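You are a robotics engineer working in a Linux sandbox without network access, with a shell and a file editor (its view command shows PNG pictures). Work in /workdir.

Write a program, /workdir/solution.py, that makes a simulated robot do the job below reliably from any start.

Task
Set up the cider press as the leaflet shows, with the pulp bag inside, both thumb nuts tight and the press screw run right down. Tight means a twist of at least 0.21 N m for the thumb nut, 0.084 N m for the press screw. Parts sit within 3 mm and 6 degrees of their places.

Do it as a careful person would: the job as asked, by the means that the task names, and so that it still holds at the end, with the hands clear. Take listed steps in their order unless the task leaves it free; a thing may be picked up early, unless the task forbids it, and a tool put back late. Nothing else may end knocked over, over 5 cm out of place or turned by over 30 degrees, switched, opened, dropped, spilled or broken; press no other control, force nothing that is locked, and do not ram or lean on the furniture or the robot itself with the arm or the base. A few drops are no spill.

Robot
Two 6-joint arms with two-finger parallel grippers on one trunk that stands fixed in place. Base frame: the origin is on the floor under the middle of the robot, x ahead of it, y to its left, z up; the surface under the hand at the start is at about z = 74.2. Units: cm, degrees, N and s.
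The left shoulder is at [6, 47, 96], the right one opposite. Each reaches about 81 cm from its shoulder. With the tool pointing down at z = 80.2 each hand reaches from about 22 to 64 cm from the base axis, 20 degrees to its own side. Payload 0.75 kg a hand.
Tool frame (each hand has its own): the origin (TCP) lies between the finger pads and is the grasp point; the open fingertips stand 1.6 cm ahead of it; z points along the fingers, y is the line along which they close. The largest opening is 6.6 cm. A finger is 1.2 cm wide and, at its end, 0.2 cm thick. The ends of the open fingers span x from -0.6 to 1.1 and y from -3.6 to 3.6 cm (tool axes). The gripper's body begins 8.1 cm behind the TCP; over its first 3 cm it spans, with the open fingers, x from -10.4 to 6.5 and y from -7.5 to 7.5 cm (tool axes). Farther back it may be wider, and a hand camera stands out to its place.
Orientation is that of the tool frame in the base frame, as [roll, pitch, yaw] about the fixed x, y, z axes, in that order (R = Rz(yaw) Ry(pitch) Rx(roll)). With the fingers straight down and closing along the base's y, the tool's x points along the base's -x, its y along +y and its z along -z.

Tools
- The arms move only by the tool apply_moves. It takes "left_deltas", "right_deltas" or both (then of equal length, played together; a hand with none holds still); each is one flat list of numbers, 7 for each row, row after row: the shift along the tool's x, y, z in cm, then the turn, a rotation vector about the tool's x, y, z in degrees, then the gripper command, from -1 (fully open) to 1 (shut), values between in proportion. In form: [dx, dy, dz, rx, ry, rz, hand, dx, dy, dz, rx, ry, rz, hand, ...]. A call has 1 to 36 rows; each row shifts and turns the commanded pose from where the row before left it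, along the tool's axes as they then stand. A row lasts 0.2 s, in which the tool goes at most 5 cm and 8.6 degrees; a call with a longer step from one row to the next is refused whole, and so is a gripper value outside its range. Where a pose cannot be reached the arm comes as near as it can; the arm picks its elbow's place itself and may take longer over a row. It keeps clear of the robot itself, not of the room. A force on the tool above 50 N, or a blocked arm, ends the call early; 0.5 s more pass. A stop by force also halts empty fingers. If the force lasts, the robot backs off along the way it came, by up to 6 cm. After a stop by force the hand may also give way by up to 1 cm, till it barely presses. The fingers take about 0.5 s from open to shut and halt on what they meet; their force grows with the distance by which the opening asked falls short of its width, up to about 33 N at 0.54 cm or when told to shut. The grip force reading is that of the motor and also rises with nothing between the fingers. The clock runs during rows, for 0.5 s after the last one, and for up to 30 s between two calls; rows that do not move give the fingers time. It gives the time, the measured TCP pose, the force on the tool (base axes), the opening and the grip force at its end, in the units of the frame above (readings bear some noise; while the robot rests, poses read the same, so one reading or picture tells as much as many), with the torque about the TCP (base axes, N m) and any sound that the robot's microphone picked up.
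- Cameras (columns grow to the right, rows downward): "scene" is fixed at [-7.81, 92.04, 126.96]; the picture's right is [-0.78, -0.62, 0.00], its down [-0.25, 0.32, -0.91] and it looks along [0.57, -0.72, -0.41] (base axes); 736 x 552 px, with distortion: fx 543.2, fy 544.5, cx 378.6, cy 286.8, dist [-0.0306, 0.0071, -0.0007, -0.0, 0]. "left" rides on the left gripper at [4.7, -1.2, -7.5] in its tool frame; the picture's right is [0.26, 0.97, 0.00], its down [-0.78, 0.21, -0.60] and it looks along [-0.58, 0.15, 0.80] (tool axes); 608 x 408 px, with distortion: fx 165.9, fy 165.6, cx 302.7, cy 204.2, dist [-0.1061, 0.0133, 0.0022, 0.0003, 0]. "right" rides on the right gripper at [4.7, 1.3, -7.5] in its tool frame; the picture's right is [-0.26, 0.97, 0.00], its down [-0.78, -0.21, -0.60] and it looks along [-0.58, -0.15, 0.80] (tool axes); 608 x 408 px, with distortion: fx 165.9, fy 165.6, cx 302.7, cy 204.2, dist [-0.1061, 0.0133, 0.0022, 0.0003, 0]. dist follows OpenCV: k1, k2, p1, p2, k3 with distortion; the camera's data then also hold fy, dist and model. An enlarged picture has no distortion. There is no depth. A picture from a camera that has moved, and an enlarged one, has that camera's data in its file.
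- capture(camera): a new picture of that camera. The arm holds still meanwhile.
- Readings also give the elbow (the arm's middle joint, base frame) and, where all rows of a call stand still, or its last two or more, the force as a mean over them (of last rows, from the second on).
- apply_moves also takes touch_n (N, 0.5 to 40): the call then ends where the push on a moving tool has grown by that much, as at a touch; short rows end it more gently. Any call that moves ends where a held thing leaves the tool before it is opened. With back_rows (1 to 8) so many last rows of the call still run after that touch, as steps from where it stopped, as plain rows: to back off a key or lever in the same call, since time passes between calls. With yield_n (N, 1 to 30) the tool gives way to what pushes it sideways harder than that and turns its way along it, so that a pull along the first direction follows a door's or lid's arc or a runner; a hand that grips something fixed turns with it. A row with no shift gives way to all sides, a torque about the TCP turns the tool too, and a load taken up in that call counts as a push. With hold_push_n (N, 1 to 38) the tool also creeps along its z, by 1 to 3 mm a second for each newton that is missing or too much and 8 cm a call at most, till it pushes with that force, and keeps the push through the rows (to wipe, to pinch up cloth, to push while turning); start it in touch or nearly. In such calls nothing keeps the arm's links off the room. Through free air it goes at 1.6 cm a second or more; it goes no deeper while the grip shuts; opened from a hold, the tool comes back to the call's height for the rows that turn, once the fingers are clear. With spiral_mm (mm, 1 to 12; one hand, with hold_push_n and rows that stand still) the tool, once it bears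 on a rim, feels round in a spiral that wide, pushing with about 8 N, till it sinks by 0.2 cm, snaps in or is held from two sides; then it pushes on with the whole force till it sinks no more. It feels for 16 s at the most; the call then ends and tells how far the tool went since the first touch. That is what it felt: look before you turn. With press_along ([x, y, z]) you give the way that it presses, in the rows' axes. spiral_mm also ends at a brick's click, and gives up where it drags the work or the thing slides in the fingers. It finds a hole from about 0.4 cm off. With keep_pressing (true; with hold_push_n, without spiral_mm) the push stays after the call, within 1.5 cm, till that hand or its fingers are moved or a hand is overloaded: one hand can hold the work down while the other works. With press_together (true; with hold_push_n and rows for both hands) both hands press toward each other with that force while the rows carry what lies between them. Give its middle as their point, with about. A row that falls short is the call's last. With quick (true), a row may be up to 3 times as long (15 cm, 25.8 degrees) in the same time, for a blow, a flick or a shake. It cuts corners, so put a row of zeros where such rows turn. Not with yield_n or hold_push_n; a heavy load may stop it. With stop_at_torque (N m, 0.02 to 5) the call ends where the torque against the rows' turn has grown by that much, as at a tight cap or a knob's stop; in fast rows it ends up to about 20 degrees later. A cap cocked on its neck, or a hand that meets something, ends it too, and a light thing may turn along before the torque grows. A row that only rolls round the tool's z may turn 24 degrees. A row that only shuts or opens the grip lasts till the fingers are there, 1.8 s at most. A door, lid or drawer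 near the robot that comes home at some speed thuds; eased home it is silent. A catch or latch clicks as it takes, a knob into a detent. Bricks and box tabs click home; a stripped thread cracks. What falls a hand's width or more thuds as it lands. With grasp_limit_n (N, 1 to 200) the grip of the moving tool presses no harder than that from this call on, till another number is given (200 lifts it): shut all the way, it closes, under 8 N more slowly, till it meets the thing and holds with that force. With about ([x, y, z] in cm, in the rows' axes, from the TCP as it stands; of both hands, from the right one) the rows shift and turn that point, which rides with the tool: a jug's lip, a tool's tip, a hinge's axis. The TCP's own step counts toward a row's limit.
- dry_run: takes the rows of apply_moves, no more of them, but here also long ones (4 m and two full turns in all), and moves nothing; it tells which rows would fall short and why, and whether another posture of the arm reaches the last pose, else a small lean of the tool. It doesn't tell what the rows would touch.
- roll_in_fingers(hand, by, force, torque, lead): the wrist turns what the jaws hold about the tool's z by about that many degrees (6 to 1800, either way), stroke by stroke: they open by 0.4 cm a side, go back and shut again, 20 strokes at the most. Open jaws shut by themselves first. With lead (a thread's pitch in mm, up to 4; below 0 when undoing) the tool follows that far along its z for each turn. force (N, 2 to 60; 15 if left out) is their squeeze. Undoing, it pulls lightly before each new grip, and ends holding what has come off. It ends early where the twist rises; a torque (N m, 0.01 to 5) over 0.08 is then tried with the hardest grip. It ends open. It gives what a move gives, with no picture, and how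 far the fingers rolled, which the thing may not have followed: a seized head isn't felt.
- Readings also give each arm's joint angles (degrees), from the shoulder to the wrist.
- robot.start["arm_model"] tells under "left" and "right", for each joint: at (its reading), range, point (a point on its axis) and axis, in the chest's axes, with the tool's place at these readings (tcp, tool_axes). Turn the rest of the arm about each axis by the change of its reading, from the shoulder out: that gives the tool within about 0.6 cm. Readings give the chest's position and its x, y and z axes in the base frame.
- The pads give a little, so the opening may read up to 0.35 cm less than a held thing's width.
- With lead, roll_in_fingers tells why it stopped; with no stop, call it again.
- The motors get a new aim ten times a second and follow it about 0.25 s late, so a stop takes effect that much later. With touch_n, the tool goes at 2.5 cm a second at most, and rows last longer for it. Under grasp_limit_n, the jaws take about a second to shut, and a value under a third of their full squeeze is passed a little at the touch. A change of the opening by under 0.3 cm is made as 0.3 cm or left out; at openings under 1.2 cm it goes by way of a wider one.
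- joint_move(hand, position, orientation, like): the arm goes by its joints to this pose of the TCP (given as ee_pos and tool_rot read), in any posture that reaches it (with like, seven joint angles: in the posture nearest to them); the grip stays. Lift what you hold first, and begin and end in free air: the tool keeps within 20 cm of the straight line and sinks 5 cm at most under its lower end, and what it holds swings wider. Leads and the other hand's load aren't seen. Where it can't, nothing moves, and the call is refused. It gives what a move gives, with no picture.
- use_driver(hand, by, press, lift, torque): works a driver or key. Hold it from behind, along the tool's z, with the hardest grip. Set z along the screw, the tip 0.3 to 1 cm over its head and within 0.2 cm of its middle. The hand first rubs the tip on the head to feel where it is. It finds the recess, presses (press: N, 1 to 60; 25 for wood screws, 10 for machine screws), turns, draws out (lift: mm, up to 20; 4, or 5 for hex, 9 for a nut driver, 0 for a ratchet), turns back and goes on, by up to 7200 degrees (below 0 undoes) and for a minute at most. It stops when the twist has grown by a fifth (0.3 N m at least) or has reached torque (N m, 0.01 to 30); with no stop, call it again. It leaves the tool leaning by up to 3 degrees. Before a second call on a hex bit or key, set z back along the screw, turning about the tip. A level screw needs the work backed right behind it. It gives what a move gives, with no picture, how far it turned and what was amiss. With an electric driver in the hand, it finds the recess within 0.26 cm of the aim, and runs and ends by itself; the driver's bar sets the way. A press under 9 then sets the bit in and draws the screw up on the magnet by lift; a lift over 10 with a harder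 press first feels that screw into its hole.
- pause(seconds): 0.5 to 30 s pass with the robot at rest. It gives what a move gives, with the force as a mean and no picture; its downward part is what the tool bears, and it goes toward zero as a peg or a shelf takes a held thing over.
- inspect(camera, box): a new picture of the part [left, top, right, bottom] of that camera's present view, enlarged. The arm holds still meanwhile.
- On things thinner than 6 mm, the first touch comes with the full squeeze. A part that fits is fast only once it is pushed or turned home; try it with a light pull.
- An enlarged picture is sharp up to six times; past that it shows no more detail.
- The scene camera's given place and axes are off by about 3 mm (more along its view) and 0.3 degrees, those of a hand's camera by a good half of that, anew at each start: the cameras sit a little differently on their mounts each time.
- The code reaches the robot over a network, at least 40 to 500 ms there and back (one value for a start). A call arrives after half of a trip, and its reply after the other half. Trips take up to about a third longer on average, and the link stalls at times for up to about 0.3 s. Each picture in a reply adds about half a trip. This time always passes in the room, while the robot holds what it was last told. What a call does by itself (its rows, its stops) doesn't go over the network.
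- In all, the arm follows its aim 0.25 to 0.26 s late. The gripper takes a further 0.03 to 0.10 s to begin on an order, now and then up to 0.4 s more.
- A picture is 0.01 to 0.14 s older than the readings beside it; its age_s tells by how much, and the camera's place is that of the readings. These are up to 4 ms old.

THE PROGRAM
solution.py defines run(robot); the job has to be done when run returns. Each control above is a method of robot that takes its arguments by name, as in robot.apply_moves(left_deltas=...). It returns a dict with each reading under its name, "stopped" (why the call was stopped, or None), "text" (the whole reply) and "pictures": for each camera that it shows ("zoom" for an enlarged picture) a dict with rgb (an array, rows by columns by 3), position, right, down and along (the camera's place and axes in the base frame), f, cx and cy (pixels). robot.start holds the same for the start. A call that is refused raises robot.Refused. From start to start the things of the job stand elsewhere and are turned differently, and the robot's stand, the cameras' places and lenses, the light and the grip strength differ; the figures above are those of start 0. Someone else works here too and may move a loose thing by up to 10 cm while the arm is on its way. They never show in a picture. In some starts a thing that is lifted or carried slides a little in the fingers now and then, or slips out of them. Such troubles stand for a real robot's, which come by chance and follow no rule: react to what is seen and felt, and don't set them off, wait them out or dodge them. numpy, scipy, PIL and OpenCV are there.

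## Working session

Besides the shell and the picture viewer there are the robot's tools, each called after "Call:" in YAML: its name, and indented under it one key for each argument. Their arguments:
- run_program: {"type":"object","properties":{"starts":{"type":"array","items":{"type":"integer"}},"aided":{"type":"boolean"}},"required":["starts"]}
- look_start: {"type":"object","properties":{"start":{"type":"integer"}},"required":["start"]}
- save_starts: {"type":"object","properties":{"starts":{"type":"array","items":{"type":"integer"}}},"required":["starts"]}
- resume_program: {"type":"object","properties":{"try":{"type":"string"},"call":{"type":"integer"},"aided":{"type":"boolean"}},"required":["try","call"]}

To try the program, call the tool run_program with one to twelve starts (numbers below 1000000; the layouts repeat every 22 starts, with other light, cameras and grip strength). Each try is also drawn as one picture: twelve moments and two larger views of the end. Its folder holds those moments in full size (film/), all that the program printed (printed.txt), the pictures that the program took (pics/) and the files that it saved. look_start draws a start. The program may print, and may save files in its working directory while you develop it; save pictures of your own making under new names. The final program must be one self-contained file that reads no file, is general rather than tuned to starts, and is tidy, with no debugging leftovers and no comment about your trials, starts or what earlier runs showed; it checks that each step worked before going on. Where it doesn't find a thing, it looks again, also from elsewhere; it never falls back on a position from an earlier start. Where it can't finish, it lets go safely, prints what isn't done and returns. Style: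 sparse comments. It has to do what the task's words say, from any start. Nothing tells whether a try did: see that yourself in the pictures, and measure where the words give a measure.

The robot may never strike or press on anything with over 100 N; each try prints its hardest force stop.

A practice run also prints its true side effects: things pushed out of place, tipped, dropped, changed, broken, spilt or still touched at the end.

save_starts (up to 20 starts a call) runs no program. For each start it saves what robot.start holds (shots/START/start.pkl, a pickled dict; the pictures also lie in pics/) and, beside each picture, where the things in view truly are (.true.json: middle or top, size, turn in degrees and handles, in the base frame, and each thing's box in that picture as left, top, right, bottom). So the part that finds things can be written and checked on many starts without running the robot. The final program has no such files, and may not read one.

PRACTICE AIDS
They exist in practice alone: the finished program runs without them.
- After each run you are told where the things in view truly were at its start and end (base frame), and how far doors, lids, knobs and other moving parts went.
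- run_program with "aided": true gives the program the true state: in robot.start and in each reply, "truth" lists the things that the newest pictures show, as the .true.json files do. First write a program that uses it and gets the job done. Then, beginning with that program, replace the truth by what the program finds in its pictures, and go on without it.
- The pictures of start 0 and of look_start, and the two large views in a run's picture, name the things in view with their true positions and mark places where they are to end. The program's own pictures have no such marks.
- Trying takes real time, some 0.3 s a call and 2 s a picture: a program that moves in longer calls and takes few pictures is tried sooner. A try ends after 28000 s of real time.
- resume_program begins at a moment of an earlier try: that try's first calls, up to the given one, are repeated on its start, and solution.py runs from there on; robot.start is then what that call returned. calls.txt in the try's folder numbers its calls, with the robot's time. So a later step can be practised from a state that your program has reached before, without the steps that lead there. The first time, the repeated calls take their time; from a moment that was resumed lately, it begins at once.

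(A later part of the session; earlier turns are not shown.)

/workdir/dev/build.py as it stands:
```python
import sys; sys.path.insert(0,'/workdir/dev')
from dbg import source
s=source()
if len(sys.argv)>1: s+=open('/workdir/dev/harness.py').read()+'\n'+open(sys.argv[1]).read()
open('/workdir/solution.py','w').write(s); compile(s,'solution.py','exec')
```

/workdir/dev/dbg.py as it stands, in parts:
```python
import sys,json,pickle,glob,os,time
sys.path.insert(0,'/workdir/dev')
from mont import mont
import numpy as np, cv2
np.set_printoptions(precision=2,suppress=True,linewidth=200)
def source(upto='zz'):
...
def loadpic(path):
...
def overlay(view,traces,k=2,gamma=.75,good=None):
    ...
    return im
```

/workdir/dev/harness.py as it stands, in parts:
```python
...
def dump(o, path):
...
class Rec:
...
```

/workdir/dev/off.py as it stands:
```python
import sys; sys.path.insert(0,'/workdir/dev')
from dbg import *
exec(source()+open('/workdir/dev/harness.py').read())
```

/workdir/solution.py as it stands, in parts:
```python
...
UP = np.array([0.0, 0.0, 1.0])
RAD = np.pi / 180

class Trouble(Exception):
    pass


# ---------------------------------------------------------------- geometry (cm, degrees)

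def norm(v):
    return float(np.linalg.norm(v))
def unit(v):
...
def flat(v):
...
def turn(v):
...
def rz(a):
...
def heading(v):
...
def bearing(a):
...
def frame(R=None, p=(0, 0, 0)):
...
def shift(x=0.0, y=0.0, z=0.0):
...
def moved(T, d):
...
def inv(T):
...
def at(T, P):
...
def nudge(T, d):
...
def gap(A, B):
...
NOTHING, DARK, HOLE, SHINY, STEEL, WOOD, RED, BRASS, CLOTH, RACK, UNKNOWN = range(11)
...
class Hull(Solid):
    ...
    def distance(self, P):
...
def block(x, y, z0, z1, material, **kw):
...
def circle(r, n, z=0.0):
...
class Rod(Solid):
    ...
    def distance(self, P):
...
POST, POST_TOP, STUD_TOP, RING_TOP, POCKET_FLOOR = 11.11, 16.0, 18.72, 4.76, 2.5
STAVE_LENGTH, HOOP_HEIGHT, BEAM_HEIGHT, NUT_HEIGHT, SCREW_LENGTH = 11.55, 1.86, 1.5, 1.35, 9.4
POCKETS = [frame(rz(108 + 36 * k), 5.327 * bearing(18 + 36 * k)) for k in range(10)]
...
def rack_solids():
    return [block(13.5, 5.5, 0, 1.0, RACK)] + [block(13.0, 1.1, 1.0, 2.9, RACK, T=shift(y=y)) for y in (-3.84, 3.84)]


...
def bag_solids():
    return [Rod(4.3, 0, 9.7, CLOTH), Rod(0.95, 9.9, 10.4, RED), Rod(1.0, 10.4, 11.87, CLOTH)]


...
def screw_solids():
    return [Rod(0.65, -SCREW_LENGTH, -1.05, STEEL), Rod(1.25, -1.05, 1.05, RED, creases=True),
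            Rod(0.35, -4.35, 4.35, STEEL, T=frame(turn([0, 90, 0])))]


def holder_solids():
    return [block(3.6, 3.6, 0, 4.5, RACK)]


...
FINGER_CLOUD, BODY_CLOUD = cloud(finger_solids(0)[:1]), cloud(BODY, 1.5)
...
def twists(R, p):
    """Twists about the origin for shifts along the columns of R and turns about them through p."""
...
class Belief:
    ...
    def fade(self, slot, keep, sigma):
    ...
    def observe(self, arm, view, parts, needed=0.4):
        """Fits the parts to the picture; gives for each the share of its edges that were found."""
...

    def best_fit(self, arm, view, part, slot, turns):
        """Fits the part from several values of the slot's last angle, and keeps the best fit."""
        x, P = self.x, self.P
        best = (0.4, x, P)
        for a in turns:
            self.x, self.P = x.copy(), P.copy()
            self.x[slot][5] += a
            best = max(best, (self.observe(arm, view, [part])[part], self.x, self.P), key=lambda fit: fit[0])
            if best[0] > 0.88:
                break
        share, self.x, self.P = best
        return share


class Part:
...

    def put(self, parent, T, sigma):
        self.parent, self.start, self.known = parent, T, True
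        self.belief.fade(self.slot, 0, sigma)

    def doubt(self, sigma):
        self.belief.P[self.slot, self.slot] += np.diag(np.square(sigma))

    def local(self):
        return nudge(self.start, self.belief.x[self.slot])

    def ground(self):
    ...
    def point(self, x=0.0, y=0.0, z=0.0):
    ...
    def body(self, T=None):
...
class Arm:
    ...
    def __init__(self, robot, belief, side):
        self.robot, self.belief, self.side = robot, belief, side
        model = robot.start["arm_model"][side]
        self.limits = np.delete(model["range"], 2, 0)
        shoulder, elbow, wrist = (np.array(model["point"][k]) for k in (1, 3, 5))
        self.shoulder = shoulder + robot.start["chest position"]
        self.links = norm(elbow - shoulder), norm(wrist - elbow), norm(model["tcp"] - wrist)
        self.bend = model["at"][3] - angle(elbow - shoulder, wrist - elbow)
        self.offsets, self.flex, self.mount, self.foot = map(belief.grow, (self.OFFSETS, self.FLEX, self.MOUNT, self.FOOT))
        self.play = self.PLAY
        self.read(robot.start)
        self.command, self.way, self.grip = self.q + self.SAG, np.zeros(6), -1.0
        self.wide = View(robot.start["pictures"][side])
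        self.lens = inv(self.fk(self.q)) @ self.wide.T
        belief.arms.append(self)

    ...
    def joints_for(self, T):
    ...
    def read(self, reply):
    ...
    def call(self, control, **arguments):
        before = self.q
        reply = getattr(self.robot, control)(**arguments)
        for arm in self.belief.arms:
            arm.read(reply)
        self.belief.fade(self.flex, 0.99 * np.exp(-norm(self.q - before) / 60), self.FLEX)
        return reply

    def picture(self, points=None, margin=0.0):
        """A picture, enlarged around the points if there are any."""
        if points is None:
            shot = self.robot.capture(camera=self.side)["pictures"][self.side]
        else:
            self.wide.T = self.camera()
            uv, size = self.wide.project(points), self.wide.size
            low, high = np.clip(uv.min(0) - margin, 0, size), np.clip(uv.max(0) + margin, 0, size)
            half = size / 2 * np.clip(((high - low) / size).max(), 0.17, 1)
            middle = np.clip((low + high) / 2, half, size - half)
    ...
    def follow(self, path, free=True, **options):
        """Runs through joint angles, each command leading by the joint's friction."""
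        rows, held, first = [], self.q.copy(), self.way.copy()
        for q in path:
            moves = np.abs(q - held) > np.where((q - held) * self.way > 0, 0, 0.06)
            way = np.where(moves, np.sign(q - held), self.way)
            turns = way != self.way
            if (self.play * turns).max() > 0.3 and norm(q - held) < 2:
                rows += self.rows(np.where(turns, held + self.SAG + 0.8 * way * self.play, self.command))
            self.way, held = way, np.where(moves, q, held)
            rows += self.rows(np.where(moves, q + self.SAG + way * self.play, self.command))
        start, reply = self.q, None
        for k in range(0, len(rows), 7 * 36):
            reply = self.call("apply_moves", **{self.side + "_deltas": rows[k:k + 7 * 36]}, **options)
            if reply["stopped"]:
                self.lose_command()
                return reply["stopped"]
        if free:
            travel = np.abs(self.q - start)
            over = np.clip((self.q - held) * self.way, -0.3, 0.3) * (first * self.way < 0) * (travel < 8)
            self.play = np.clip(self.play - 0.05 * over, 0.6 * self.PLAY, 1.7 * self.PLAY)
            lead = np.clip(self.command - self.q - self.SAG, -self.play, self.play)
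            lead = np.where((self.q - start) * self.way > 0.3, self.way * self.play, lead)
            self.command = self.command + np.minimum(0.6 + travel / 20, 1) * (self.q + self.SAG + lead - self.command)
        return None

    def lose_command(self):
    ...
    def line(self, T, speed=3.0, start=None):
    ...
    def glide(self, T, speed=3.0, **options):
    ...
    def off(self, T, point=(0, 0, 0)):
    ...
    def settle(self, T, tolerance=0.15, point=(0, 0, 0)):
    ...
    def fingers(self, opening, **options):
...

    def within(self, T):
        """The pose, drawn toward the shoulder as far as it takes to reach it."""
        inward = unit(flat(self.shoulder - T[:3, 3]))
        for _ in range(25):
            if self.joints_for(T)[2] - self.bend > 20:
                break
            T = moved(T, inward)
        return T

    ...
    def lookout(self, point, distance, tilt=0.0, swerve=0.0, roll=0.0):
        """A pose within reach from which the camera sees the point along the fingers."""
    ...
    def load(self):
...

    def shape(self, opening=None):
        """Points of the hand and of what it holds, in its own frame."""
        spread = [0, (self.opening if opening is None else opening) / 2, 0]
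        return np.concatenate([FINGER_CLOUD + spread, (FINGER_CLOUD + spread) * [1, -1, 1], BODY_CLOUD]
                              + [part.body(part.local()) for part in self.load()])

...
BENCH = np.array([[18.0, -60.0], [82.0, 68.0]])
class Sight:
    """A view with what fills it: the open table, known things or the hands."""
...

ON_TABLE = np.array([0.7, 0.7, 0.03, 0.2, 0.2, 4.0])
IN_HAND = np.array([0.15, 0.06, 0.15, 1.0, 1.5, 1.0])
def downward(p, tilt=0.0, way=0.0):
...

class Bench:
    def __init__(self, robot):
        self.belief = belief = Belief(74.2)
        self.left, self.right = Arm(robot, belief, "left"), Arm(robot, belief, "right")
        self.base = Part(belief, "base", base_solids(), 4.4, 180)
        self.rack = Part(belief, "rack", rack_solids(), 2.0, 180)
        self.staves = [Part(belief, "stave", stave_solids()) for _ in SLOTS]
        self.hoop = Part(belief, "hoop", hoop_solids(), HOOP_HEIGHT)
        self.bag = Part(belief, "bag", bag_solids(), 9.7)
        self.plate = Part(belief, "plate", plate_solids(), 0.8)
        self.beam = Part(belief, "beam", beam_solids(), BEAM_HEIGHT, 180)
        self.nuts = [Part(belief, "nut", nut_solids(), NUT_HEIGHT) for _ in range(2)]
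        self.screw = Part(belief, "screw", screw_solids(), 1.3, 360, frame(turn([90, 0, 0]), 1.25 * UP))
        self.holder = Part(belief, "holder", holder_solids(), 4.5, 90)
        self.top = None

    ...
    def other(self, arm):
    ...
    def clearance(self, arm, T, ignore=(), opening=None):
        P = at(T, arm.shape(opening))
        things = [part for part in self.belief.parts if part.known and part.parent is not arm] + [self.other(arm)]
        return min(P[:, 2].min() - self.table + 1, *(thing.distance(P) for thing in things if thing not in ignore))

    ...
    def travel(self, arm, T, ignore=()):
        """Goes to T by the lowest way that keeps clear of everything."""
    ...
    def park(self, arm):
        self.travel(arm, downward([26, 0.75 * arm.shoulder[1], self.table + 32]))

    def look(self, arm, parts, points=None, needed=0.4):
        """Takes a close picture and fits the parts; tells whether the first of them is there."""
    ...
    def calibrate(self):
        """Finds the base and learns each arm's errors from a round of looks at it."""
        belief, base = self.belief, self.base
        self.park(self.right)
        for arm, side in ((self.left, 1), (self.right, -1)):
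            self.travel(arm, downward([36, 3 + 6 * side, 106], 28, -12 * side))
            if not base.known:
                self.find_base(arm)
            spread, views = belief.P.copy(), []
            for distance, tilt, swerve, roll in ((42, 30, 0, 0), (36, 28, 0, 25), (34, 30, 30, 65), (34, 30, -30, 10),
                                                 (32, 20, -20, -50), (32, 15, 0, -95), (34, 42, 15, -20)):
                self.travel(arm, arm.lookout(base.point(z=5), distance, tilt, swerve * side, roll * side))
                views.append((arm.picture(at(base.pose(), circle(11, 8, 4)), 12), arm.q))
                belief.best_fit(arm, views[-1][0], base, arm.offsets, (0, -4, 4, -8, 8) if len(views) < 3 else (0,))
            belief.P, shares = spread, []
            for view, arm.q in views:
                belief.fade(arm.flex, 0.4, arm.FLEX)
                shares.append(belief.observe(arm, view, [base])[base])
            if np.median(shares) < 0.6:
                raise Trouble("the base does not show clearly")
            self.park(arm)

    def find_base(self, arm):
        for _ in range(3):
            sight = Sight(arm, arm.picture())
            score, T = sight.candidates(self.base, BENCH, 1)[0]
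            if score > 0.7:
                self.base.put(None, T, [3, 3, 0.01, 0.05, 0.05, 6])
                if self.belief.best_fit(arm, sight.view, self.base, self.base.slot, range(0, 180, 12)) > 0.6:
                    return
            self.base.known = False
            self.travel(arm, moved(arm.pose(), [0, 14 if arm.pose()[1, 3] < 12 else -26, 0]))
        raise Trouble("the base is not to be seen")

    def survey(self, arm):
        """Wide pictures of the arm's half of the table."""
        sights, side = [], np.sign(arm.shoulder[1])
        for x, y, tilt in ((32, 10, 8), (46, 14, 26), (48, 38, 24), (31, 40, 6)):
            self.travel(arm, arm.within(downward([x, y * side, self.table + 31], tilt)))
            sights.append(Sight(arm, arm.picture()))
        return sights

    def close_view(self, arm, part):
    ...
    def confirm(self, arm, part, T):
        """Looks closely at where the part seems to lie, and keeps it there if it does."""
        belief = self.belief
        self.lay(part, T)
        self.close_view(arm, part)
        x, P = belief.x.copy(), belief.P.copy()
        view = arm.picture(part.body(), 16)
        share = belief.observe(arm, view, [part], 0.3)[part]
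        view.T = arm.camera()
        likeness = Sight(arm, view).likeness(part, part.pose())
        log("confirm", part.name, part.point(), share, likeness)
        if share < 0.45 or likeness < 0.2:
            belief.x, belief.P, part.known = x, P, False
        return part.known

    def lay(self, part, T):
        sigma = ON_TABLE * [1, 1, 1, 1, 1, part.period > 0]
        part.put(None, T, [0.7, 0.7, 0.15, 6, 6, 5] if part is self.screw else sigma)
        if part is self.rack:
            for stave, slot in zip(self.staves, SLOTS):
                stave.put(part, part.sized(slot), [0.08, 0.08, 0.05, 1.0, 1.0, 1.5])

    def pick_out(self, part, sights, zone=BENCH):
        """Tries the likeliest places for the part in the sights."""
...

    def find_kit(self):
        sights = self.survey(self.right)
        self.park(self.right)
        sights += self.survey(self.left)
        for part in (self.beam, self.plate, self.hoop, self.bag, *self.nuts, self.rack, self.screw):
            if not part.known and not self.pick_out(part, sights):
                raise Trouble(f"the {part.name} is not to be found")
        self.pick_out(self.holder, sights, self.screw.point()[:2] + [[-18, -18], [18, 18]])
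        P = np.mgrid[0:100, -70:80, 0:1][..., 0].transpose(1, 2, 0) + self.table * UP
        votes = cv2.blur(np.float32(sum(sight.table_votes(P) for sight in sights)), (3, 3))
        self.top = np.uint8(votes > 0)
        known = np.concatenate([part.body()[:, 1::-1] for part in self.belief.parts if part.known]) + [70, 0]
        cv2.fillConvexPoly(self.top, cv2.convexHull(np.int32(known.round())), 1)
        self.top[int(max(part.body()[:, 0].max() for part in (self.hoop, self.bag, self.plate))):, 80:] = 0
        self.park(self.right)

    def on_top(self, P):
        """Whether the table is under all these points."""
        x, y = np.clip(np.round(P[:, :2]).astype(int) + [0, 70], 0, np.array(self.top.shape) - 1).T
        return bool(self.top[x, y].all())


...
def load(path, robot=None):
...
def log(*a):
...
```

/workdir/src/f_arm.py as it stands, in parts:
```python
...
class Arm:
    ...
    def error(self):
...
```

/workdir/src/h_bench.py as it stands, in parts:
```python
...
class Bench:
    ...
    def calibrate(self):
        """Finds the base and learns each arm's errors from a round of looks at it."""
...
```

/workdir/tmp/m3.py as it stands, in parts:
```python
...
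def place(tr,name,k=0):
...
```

View /workdir/tmp/a.png

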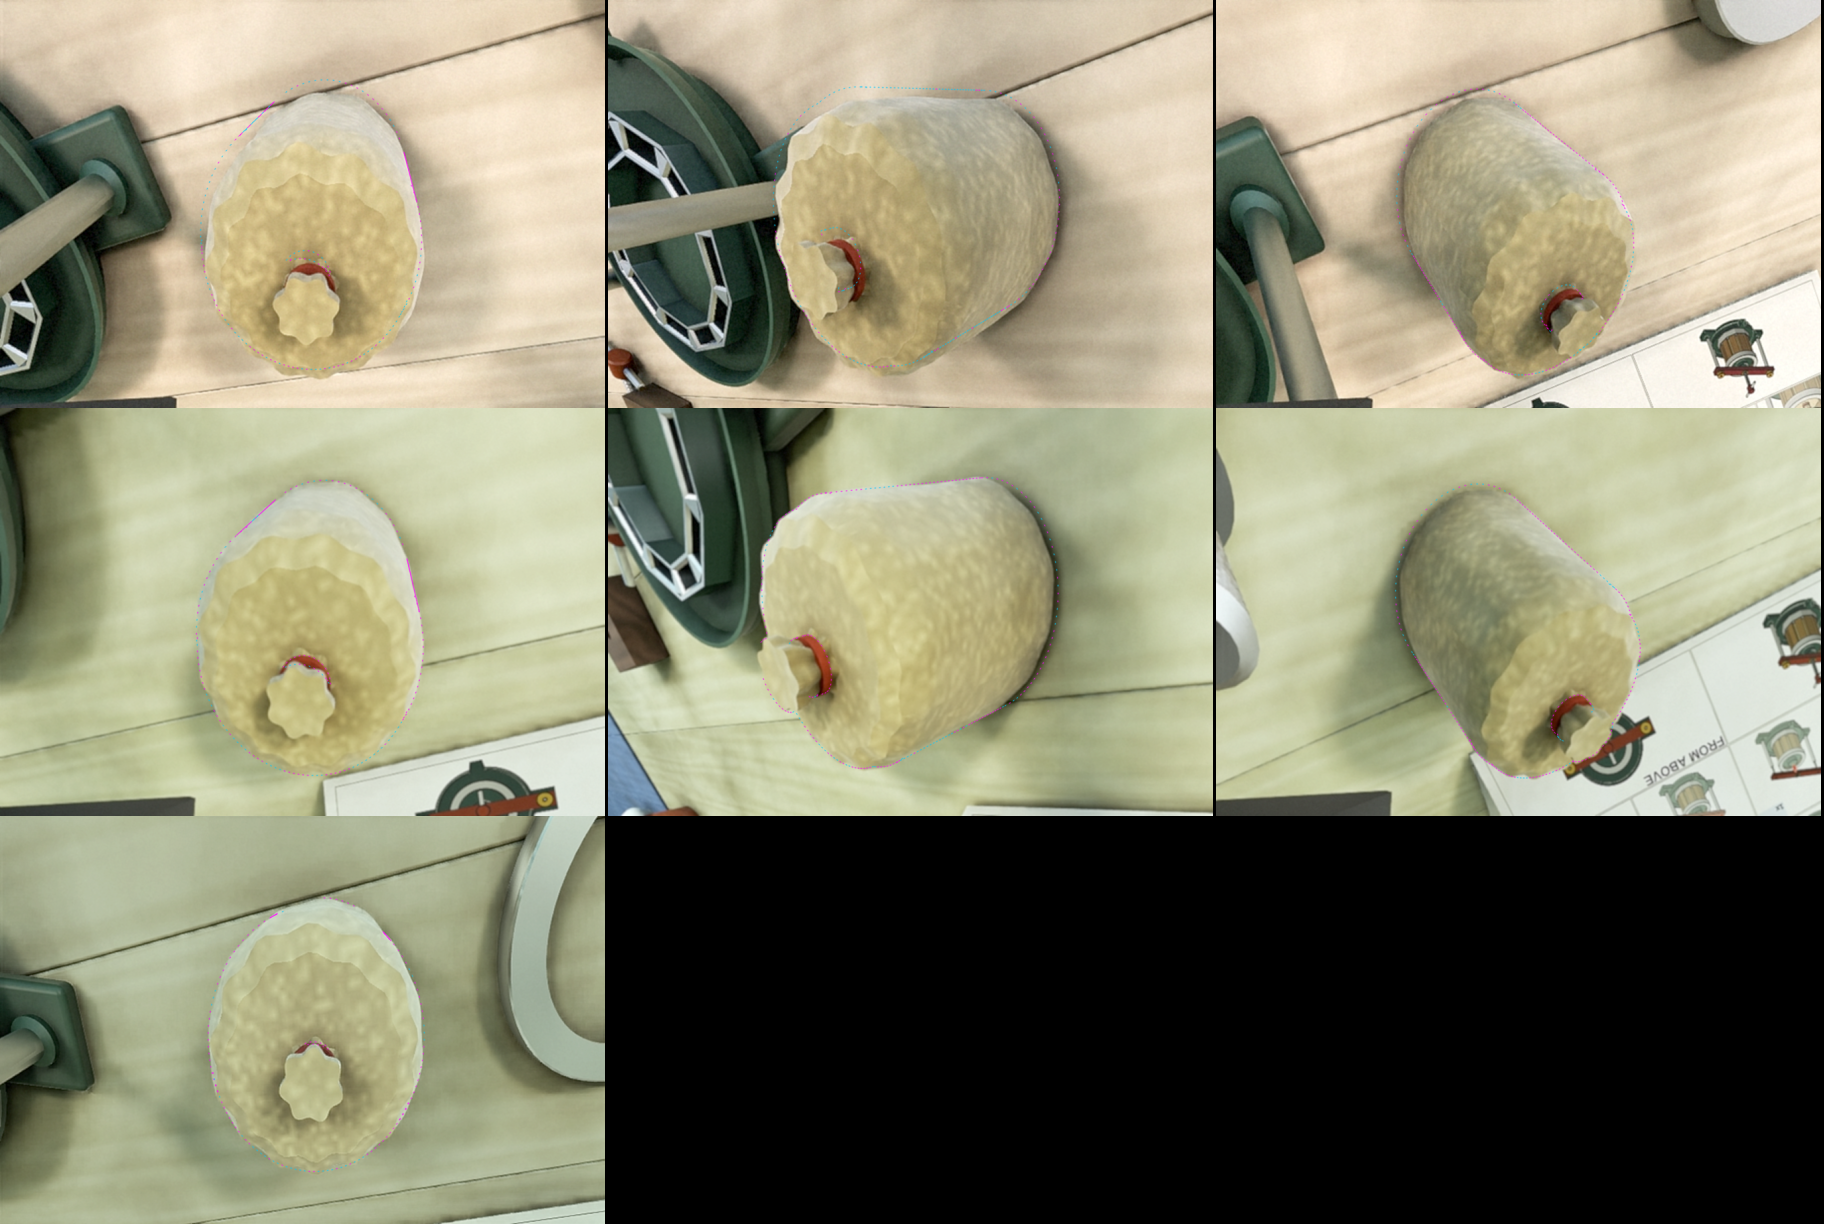

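```bash
cd /workdir; python3 - <<'E'
def sub(f,*pairs):
    s=open(f).read()
    for a,b in pairs:
        assert a in s,(f,a)
        s=s.replace(a,b)
    open(f,'w').write(s)
open('dev/ed.py','w').write('''def sub(f,*pairs):
    f='/workdir/src/'+f+'.py' if '/' not in f else f
    s=open(f).read()
    for a,b in pairs:
        assert s.count(a)==1,(f,s.count(a),a)
        s=s.replace(a,b)
    open(f,'w').write(s)
def span(f,a,b,new):
    f='/workdir/src/'+f+'.py' if '/' not in f else f
    s=open(f).read();i=s.index(a);j=s.index(b,i+1) if b else len(s)
    open(f,'w').write(s[:i]+new+s[j:])
''')
exec(open('dev/ed.py').read())
sub('d_parts',("11.55, 1.86, 1.5, 1.35, 9.4","11.55, 1.86, 1.5, 1.35, 9.6"),
("[block(13.5, 5.5, 0, 1.0, RACK)] + [block(13.0, 1.1, 1.0, 2.9, RACK,","[block(13.45, 6.0, 0, 1.03, RACK)] + [block(13.45, 1.22, 1.03, 2.6, RACK,"),
("    return [Rod(4.3, 0, 9.7, CLOTH), Rod(0.95, 9.9, 10.4, RED), Rod(1.0, 10.4, 11.87, CLOTH)]",
"    return [Rod(4.24, 0.4, 8.65, CLOTH), Rod(3.97, 8.65, 9.6, CLOTH), Rod(0.92, 10.25, 10.72, RED),\n            Rod(0.78, 9.6, 11.6, CLOTH, traced=False), Rod(1.1, 11.6, 11.87, CLOTH)]"),
("[Rod(0.65, -SCREW_LENGTH, -1.05, STEEL), Rod(1.25, -1.05, 1.05, RED, creases=True),\n            Rod(0.35, -4.35, 4.35,","[Rod(0.52, -SCREW_LENGTH, -1.09, STEEL), Rod(1.3, -1.09, 1.09, RED, creases=True),\n            Rod(0.365, -4.3, 4.3,"),
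("[block(3.6, 3.6, 0, 4.5, RACK)]","[block(3.21, 3.21, 0, 3.73, RACK, holes=[Rod(0.71, 3.6, 3.731, HOLE)])]"))
sub('e_belief',('''    def put(self, parent, T, sigma):
        self.parent, self.start, self.known = parent, T, True
        self.belief.fade(self.slot, 0, sigma)

    def doubt(self, sigma):
        self.belief.P[self.slot, self.slot] += np.diag(np.square(sigma))
''','''    def put(self, parent, T, sigma):
        self.parent, self.start, self.known = parent, T, True
        self.belief.fade(self.slot, 0, np.zeros(6))
        self.doubt(sigma)

    def doubt(self, sigma):
        """Widens the pose's spread; in a hand, the part turns about the fingers."""
        A = twists(np.eye(3), -self.start[:3, 3] * (self.parent in self.belief.arms))
        self.belief.P[self.slot, self.slot] += A @ np.diag(np.square(sigma)) @ A.T
'''),
('''    def best_fit(self, arm, view, part, slot, turns):
        """Fits the part from several values of the slot's last angle, and keeps the best fit."""''','''    def best_fit(self, arm, view, parts, slot, turns):
        """Fits the parts from several values of the slot's last angle, and keeps the best fit."""'''),
("(self.observe(arm, view, [part])[part], self.x, self.P)","(self.observe(arm, view, parts)[parts[0]], self.x, self.P)"),
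("best = (0.4, x, P)","best = (0.39, x, P)"))
sub('a_geom',('''class Trouble(Exception):
    pass
''','''class Trouble(Exception):
    pass


class Dropped(Trouble):
    pass
'''))
sub('f_arm',('''        self.belief.fade(self.flex, 0.99 * np.exp(-norm(self.q - before) / 60), self.FLEX)
        return reply
''','''        self.belief.fade(self.flex, 0.99 * np.exp(-norm(self.q - before) / 60), self.FLEX)
        if reply["stopped"] or "out of reach" in reply["text"]:
            reply["stopped"] = reply["stopped"] or "out of reach"
            self.lose_command()
        for arm in self.belief.arms:
            for part in arm.load():
                if arm.grip > 0.99 and arm.opening < 0.6 * arm.held:
                    part.put(None, shift(z=-self.belief.table) @ part.pose(), np.zeros(6))
                    part.known = False
                    raise Dropped(f"the {part.name} slipped from the {arm.side} hand")
        return reply
'''),
('''            if reply["stopped"]:
                self.lose_command()
                return''','''            if reply["stopped"]:
                return'''),
("self.command, self.way, self.grip = self.q + self.SAG, np.zeros(6), -1.0","self.command, self.way, self.grip, self.held = self.q + self.SAG, np.zeros(6), -1.0, 0.0"),
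('''    def shape(self, opening=None):
        """Points of the hand and of what it holds, in its own frame."""''','''    def shape(self, opening=None):
        """Points of the hand and, unless an opening is given, of what it holds; in its own frame."""'''),
("for part in self.load()])","for part in self.load() if opening is None])"),
('''    def within(self, T):''','''    def stretch(self, point):
        """Centimetres to spare with the hand straight down at this point."""
        return 0.962 * sum(self.links[:2]) - norm(point + self.links[2] * UP - self.shoulder)

    def within(self, T):'''))
sub('h_bench',("ON_TABLE = np.array([0.7, 0.7, 0.03, 0.2, 0.2, 4.0])","ON_TABLE = np.array([0.7, 0.7, 0.2, 0.4, 0.4, 4.0])"),
('bag_solids(), 9.7)','bag_solids(), 9.6)'),
('1.3, 360, frame(turn([90, 0, 0]), 1.25 * UP))','1.3, 360, frame(turn([85, 0, 0]), 1.4 * UP))'),
('holder_solids(), 4.5, 90)','holder_solids(), 3.73, 90)'),
("        return min(P[:, 2].min() - self.table + 1, *(thing.distance(P) for thing in things if thing not in ignore))",
 "        return min(P[:, 2].min() - self.table + 1, P[:, 0].min() - 11,\n                   *(thing.distance(P) for thing in things if thing not in ignore))"),
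("belief.best_fit(arm, views[-1][0], base,","belief.best_fit(arm, views[-1][0], [base],"),
("sight.view, self.base, self.base.slot","sight.view, [self.base], self.base.slot"),
("((32, 10, 8), (46, 14, 26), (48, 38, 24), (31, 40, 6))","((32, 10, 8), (50, 16, 38), (52, 36, 38), (31, 40, 6))"),
("        share = belief.observe(arm, view, [part], 0.3)[part]\n","        share = belief.best_fit(arm, view, [part], part.slot, (0, -4, 4, -8, 8) if part.period else (0,))\n"),
("[0.7, 0.7, 0.15, 6, 6, 5] if part is self.screw","[0.7, 0.7, 0.25, 6, 6, 5] if part is self.screw"),
('''        x, y = np.clip(np.round(P[:, :2]).astype(int) + [0, 70], 0, np.array(self.top.shape) - 1).T
        return bool(self.top[x, y].all())
''','''        return bool(self.top[cells(P)].all())
'''),
('''class Bench:''','''def cells(P):
    """Where points lie on a chart of the table, 1 cm a cell."""
    return tuple(np.moveaxis(np.clip(np.round(P[..., :2]).astype(int) + [0, 70], 0, [99, 149]), -1, 0))


def distances(P):
    chart = np.ones((100, 150), np.uint8)
    chart[cells(P)] = 0
    return cv2.distanceTransform(chart, cv2.DIST_L2, 5)


class Bench:'''))
E
cat > src/i_hands.py <<'E'


class Grip:
    """A hold on a part: the point between the pads, how far ahead of the TCP it lies, and the hand's tilt."""

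    def __init__(self, point, width, tilt=0.0, ahead=0.0, way=0.0, play=1.8):
        self.point, self.width, self.tilt, self.ahead, self.way, self.play = point, width, tilt, ahead, way, play

    def pose(self, scale):
        return downward(np.multiply(self.point, scale), self.tilt, self.way) @ shift(z=-self.ahead)

    def opening(self, scale):
        return min(self.width * scale + self.play, 6.6)


def low_grip(y, floor, width, tilt):
    """A grip whose fingertips just clear the floor."""
    return Grip((0, y, floor + 0.25 + 0.6 * np.cos(tilt * RAD) + np.sin(tilt * RAD)), width, tilt, 1.05)


TILTS = (0, 15, 30)
GRIPS = {"nut": [low_grip(0, 0, 2.9, tilt) for tilt in TILTS],
         "plate": [low_grip(0, 0.85, 4.28, tilt) for tilt in TILTS],
         "beam": [low_grip(0, 0, 2.92, tilt) for tilt in TILTS],
         "hoop": [low_grip(y, 0.3, 1.65, tilt) for tilt in TILTS for y in (-5.6, 5.6)],
         "bag": [low_grip(0, 9.7, 1.9, tilt) for tilt in (*TILTS, 42)]}


class Hands(Bench):
    def best_turn(self, arm, part, T, G, opening, rise=3.0, ignore=(), step=None):
        """Merit and pose of the best of the part's like turns at T, for a hand that holds it at G."""
        choices = []
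        for a in range(0, 360, step or part.period or 20):
            E = T @ frame(rz(a)) @ G
            merit = self.merit(arm, E, (part, *ignore), opening)
            choices.append((merit + min(arm.spare(moved(E, rise * UP)) - 5, 0), T @ frame(rz(a))))
        return max(choices, key=lambda choice: choice[0])

    def plan_grip(self, arm, part, grips, goal=None, rise=3.0, ignore=()):
        """Merit and grip for taking the part from where it is, and for setting it at the goal."""
        choices = []
        for grip in grips:
            G, opening = grip.pose(self.scale), grip.opening(self.scale)
            merit = self.best_turn(arm, part, part.pose(), G, opening)[0] - grip.tilt / 25
            if goal is not None:
                merit += self.best_turn(arm, part, goal, G, grip.width + 0.8, rise, ignore)[0]
            choices.append((merit, grip))
        return max(choices, key=lambda choice: choice[0])

    def close_in(self, arm, T, point=(0, 0, 0), tolerance=0.1, way=UP):
        """Comes down to T in shrinking steps, until the point of the hand is over its place."""
        arm.glide(moved(T, 0.6 * way), 1.5)
        for _ in range(6):
            arm.glide(T, 1.0)
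            miss = at(T, point) - at(arm.pose(), point)
            log("close_in", miss, gap(arm.pose(), T)[3:])
            if norm(miss - 0.7 * way * (miss @ way)) < tolerance:
                break

    def attach(self, arm, part, G, width):
        """Shuts the hand on the part, which the pads centre; tells whether it is held."""
        arm.fingers(0)
        log("grip", part.name, arm.opening, width * self.scale)
        if not -0.65 < arm.opening - width * self.scale < 0.35:
            return False
        slip = gap(G, inv(part.pose()) @ arm.pose())
        across = G[:3, 1]
        slip = np.r_[slip[:3] - across * (slip[:3] @ across), across * (slip[3:] @ across)]
        part.put(arm, inv(nudge(G, slip)), IN_HAND)
        arm.held = arm.opening
        return True

    def reach_for(self, arm, part, grip, back):
        """Sights the part from close by; gives the hand's pose in the part's frame."""
        G, opening = grip.pose(self.scale), grip.opening(self.scale)
        for _ in range(3):
            merit, T = self.best_turn(arm, part, part.pose(), G, opening)
            if merit < -12:
                raise Trouble(f"the {arm.side} hand cannot get at the {part.name}")
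            hold = inv(part.pose()) @ T @ G
            self.travel(arm, arm.within(T @ G @ shift(z=-back)))
            if self.sight(arm, part) and norm((part.pose() @ hold - T @ G)[:3, 3]) < 1.5:
                return hold
        raise Trouble(f"the {part.name} does not show clearly")

    def sight(self, arm, part):
        """Checks on the part from where the hand is; if it is gone, finds it again and says no."""
        if self.look(arm, [part] + [part.parent] * isinstance(part.parent, Part), needed=0.45):
            return True
        self.find_again(arm, part.parent if isinstance(part.parent, Part) else part)
        return False

    def pick(self, arm, part, grip, back=5.0, lift=3.0):
        arm.fingers(grip.opening(self.scale))
        for _ in range(3):
            hold = self.reach_for(arm, part, grip, back)
            T = part.pose() @ hold
            way = -T[:3, 2] if grip.tilt > 50 else UP
            self.close_in(arm, moved(T, 2.2 * way), tolerance=0.2, way=way)
            if not self.sight(arm, part):
                continue
            T = part.pose() @ hold
            self.close_in(arm, T, (0, 0, 1), 0.12, way)
            if arm.off(T) < 0.7 and self.attach(arm, part, hold, grip.width):
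                arm.glide(moved(arm.pose(), lift * UP), 1.2)
                return
            arm.fingers(grip.opening(self.scale))
            arm.glide(arm.within(moved(arm.pose(), back * way)), 1.5)
        raise Trouble(f"the {part.name} cannot be taken")

    def let_go(self, arm, part, parent, sigma, play=0.8, rise=4.0):
        ground = shift(z=self.table) if parent is None else parent.pose()
        part.put(parent, inv(ground) @ part.pose(), sigma)
        arm.fingers(arm.held + play)
        arm.glide(arm.within(moved(arm.pose(), rise * UP)), 1.5)

    def lower(self, arm, part, goal, depth, marks, push=0.4, ignore=(), foot=(0, 0, 0), step=None):
        """Lowers the held part to goal(), a seat this deep; gives how far it stayed above it."""
        T = self.best_turn(arm, part, goal(), inv(part.local()), arm.held + 0.8, depth + 1.5, ignore, step)[1]
        twist = inv(goal()) @ T

        def hand(height):
            return moved(goal() @ twist @ inv(part.local()), height * UP)

        self.travel(arm, arm.within(hand(depth + 2.0)))
        for attempt in range(7):
            part.doubt(IN_HAND / 2)
            for height in (depth + 1.0, depth + 0.3):
                self.look(arm, [part, *marks], np.r_[part.body(), part.body(goal())])
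                self.close_in(arm, hand(height), at(part.local(), foot), 0.3 if height > depth + 0.5 else 0.08)
            arm.glide(hand(max(depth - 0.9, -push)), 0.5, free=False)
            short = (at(part.pose(), foot) - at(goal() @ twist, foot))[2]
            log("lower", part.name, attempt, short, depth, gap(arm.pose(), hand(short)), arm.force)
            if short < depth - 0.45 or depth < 0.5:
                arm.glide(hand(-push), 0.7, free=False)
                short = (part.point() - goal()[:3, 3])[2]
                log("seated", part.name, short, gap(arm.pose(), hand(short)), arm.force)
                return short
            arm.glide(hand(depth + 1.0), 1.0)
        raise Trouble(f"the {part.name} does not go in")

    def set_down(self, arm, part, spot):
        self.lower(arm, part, lambda: shift(z=self.table) @ spot, 0, [])
        self.let_go(arm, part, None, ON_TABLE)
        self.lay(part, frame(rz(heading(part.pose()[:3, 0])), flat(part.point())))
        self.sight(arm, part)

    def hand_over(self, giver, taker, part, grip, place):
        """The giver holds the part at a place between the arms, and the taker grips it there."""
        G = grip.pose(self.scale)
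        taker.fingers(grip.opening(self.scale))
        self.travel(taker, place @ G @ shift(z=-7))
        self.travel(giver, place @ inv(part.local()))
        giver.settle(place @ inv(part.local()), 0.5)
        part.doubt(IN_HAND * 2)
        for back in (4.5, 2.4, 0):
            if not self.look(taker, [part]):
                raise Trouble(f"the {part.name} does not show in the {giver.side} hand")
            self.close_in(taker, part.pose() @ G @ shift(z=-back), tolerance=0.3 if back else 0.12)
        if not self.attach(taker, part, G, grip.width):
            taker.fingers(grip.opening(self.scale))
            taker.glide(taker.pose() @ shift(z=-7))
            raise Trouble(f"the {taker.side} hand missed the {part.name}")
        giver.fingers(giver.held + 2.2)
        giver.glide(giver.pose() @ shift(z=-7))

    def spot_for(self, part, barred):
        """A free place for the part within the left arm's reach, as near as there is one."""
        others = np.concatenate([p.body() for p in self.belief.parts if p.known and p is not part])
        margin = 3.2 if part in self.nuts else 2.2
        edge = cv2.distanceTransform(self.top, cv2.DIST_L2, 5)
        room = np.minimum(np.minimum(distances(others) - margin, barred - 2.5), edge - 2)
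        grid = np.mgrid[20:70, -20:65, 0:1].reshape(3, -1).T
        spare = np.array([self.left.stretch(p + (self.table + 3) * UP) for p in grid])
        grid = grid[(spare > (1 if part in self.nuts else -4)) & (spare < 30)]
        choices = []
        for a in (0, 30, -30, 60, -60, 90) if part.period else (0,):
            R = rz(heading(part.pose()[:3, 0]) + a)
            least = room[cells(grid[:, None] + part.body(frame(R)))].min(1)
            cost = np.linalg.norm(grid - flat(part.point()), axis=1) - 3 * np.minimum(least, 2.5) + abs(a) / 15
            choices += [(c, R, p) for c, p in zip(cost[least >= 0], grid[least >= 0])]
        for _, R, p in sorted(choices, key=lambda choice: choice[0])[:120:3]:
            T = frame(R, p + self.table * UP)
            later = self.best_turn(self.left, part, T, GRIPS[part.name][0].pose(self.scale), 5.0)[0]
            if later > -6 or part not in self.nuts:
                for arm in (self.left, self.right):
                    if self.plan_grip(arm, part, GRIPS[part.name], T)[0] > -9:
                        return arm, frame(R, p)
        return None

    def shift_part(self, arm, part, spot):
        self.park(self.other(arm))
        self.pick(arm, part, self.plan_grip(arm, part, GRIPS[part.name], moved(spot, self.table * UP))[1])
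        self.set_down(arm, part, spot)

    def towed(self, side, way):
        """The base's poses, centimetre by centimetre, while one post is drawn along a line."""
        post, axle = flat(self.base.point(side * POST)), flat(self.base.point(-side * 2.9))
        for _ in range(36):
            along = unit(post - axle)
            yield frame(rz(heading(side * along)), post - POST * self.scale * along + self.table * UP)
            post, axle = post + bearing(way), post - (POST + 2.9) * self.scale * along

    def tow_poses(self, track, side, swerve):
        posts = [at(T, [side * POST * self.scale, 0, 6.0]) for T in track]
        return [downward(p, 60, heading(p - self.left.shoulder) + swerve) for p in posts]

    def tows(self, lack):
        """Ways to draw the base until nothing lacks, the cheapest first, with the parts that must make way."""
        costs = {self.plate: 1.5, self.hoop: 2, self.beam: 2.5, self.bag: 3, **dict.fromkeys(self.nuts, 1)}
        things = [p for p in self.belief.parts if p.known and p.parent is None and p is not self.base]
        found = []
        for side in (-1, 1):
            for way in range(0, 360, 10):
                track = list(self.towed(side, way))
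                end = next((k for k, T in enumerate(track) if lack(T) < -1), None)
                if not end or bearing(way) @ track[0][:3, 0] * side < -0.2:
                    continue
                track = track[:end + 1]
                swept = np.concatenate([self.base.body(T) for T in track[1:]])
                lane, now = distances(swept), distances(self.base.body())
                blockers = [p for p in things if lane[cells(p.body())].min() < min(2.2, now[cells(p.body())].min())]
                if self.on_top(swept) and all(p in costs for p in blockers):
                    found += [(sum(costs[p] for p in moving) + end / 15, side, track, moving, swept)
                              for moving in (blockers, blockers + [self.bag])[:1 + (self.bag in set(things) - set(blockers))]]
        return sorted(found, key=lambda tow: tow[0])

    def plan_tow(self, lack):
        left, ignore = self.left, [self.base, self.right] + [p for p in self.belief.parts if p.parent is self.base]
        for _, side, track, blockers, swept in self.tows(lack)[:40]:
            choices = []
            for swerve in (0, -15, 15, -30, 30, -45, 45):
                poses = self.tow_poses(track[::3] + track[-1:], side, swerve)
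                poses += [poses[0] @ shift(z=-5), poses[-1] @ shift(z=-4)]
                back = [at(T, BODY_CLOUD) for T in poses]
                own = min(self.base.distance(P, T) for P, T in zip(back, track[::3] + track[-1:]))
                choices.append((min(self.merit(left, T, ignore + blockers, 3.5) for T in poses) + 20 * min(own - 0.7, 0),
                                swerve, np.concatenate(back)))
            merit, swerve, hand = max(choices, key=lambda choice: choice[0])
            if merit < -5:
                continue
            moves, places = [], {part: part.start for part in blockers}
            for part in sorted(blockers, key=lambda p: -np.ptp(p.points[:, :2])):
                spot = self.spot_for(part, distances(np.r_[swept, hand[hand[:, 2] < part.body()[:, 2].max() + 2.5]]))
                if spot is None:
                    break
                moves.append((spot[0], part, spot[1]))
                part.start = spot[1]
            for part, start in places.items():
                part.start = start
            if len(moves) == len(blockers):
                return side, track, swerve, moves
        raise Trouble("the base cannot be brought within reach")

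    def tow(self, lack):
        """Draws the base by a post until lack(its pose) is gone."""
        left, base = self.left, self.base
        for _ in range(8):
            if lack(base.pose()) <= 0:
                return
            side, track, swerve, moves = self.plan_tow(lack)
            log("tow", side, len(track), track[-1][:3, 3], swerve, [(a.side, p.name, s[:2, 3]) for a, p, s in moves])
            for move in moves:
                self.shift_part(*move)
            self.park(self.right)
            left.fingers(3.6)
            first = self.tow_poses(track[:1], side, swerve)[0]
            self.travel(left, first @ shift(z=-6))
            if not self.sight(left, base) or norm(base.point() - track[0][:3, 3]) > 1.5:
                continue
            first = self.tow_poses([base.pose()], side, swerve)[0]
            self.close_in(left, first, tolerance=0.25, way=-first[:3, 2])
            left.fingers(0)
            log("post", left.opening)
            if left.opening > 0.8:
                path = [left.joints_for(T) for T in self.tow_poses(track, side, swerve)]
                left.follow(path[1:], free=False)
                post = flat(left.pose()[:3, 3])
                log("towed", post, flat(left.pose(path[-1])[:3, 3]), left.force)
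                T = min(track, key=lambda T: norm(flat(at(T, [side * POST * self.scale, 0, 0])) - post))
                base.put(None, frame(T[:3, :3], post - side * POST * self.scale * T[:3, 0]), [0.8, 0.8, 0.1, 0.2, 0.2, 5])
                left.glide(left.pose(), 1.0)
            left.fingers(3.6)
            left.glide(left.pose() @ shift(z=-4.5), 1.5)
            self.close_view(left, base)
            self.belief.best_fit(left, left.picture(base.body(), 14), [base], base.slot, (0, -5, 5, -10, 10, -15, 15))
            self.sight(left, base)
        raise Trouble("the base does not come within reach")
E
python3 - <<'E'
exec(open('/workdir/dev/ed.py').read())
sub('h_bench',('''    def find_kit(self):''','''    def find_again(self, arm, part):
        """Looks for a part that is not where it was: first around that place, then all over the table."""
        log("find_again", part.name)
        around = part.point()[:2] + [[-14, -14], [14, 14]]
        middle, part.known = part.body().mean(0), False
        for attempt in range(3):
            if attempt < 2:
                self.travel(arm, arm.lookout(middle, 36, 15, 40 * attempt))
                sights = [Sight(arm, arm.picture())]
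            else:
                sights = self.survey(arm)
            if self.pick_out(part, sights, around if attempt < 2 else BENCH):
                return
        raise Trouble(f"the {part.name} is lost")

    def find_kit(self):'''),
('''        self.travel(arm, downward([26, 0.75 * arm.shoulder[1], self.table + 32]))''','''        T = downward([26, 0.75 * arm.shoulder[1], self.table + 32])
        if arm.off(T) > 3:
            self.travel(arm, T)'''))
E
cat > src/j_job.py <<'E'


# ---------------------------------------------------------------- the job

class Job(Hands):
    def lack_for_basket(self, T):
        return -min(self.left.stretch(at(T, p * self.scale)) for p in circle(5.33, 10, RING_TOP + STAVE_LENGTH + 1))

    def lack_for_screws(self, T):
        points = [(x, 0, STUD_TOP + 3) for x in (-POST, POST)] + [(0, 0, POST_TOP + 2.8 + SCREW_LENGTH)]
        return -min(self.left.stretch(at(T, p)) for p in np.array(points) * self.scale)
E
cat > tmp/t1.py <<'E'
exec(open('/workdir/dev/off.py').read())
import types
def world(n):
    st=pickle.load(open(f'shots/{n}/start.pkl','rb'))
    J=Job(types.SimpleNamespace(start=st,is_robot=True));return J
E
python3 dev/build.py && wc -l solution.py
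```

```text
1529 solution.py
```

```bash
cd /workdir; cat > dev/m_a.py <<'E'
def run(robot):
    robot=Rec(robot);J=Job(robot)
    try:
        J.calibrate();log('CAL',J.left.error(),J.right.error(),J.table,J.scale)
        J.find_kit();cv2.imwrite('top.png',J.top[::-1,::-1]*255)
        log('KIT',J.belief.x[J.left.foot],J.belief.x[J.right.foot],J.table,J.scale)
        dump(J,'cp_%04d_kit.pkl'%Rec.n)
    except Trouble as e:log('TROUBLE',e);print('TROUBLE',e)
E
python3 dev/build.py dev/m_a.py; cat > dev/kit.sh <<'E'
for d in "$@"; do echo == $d; grep -E "KIT|candidate|confirm|TROUBLE|!" $d/log.txt | sed -E 's/(\.[0-9]{2})[0-9]+/\1/g' | awk '/candidate/{c=$5;next} /confirm/{printf "%s %s %s/%s; ",$4,c,$(NF-1),$NF;next}{print substr($0,1,150)}'; done
E
```

```text
(no output)
```

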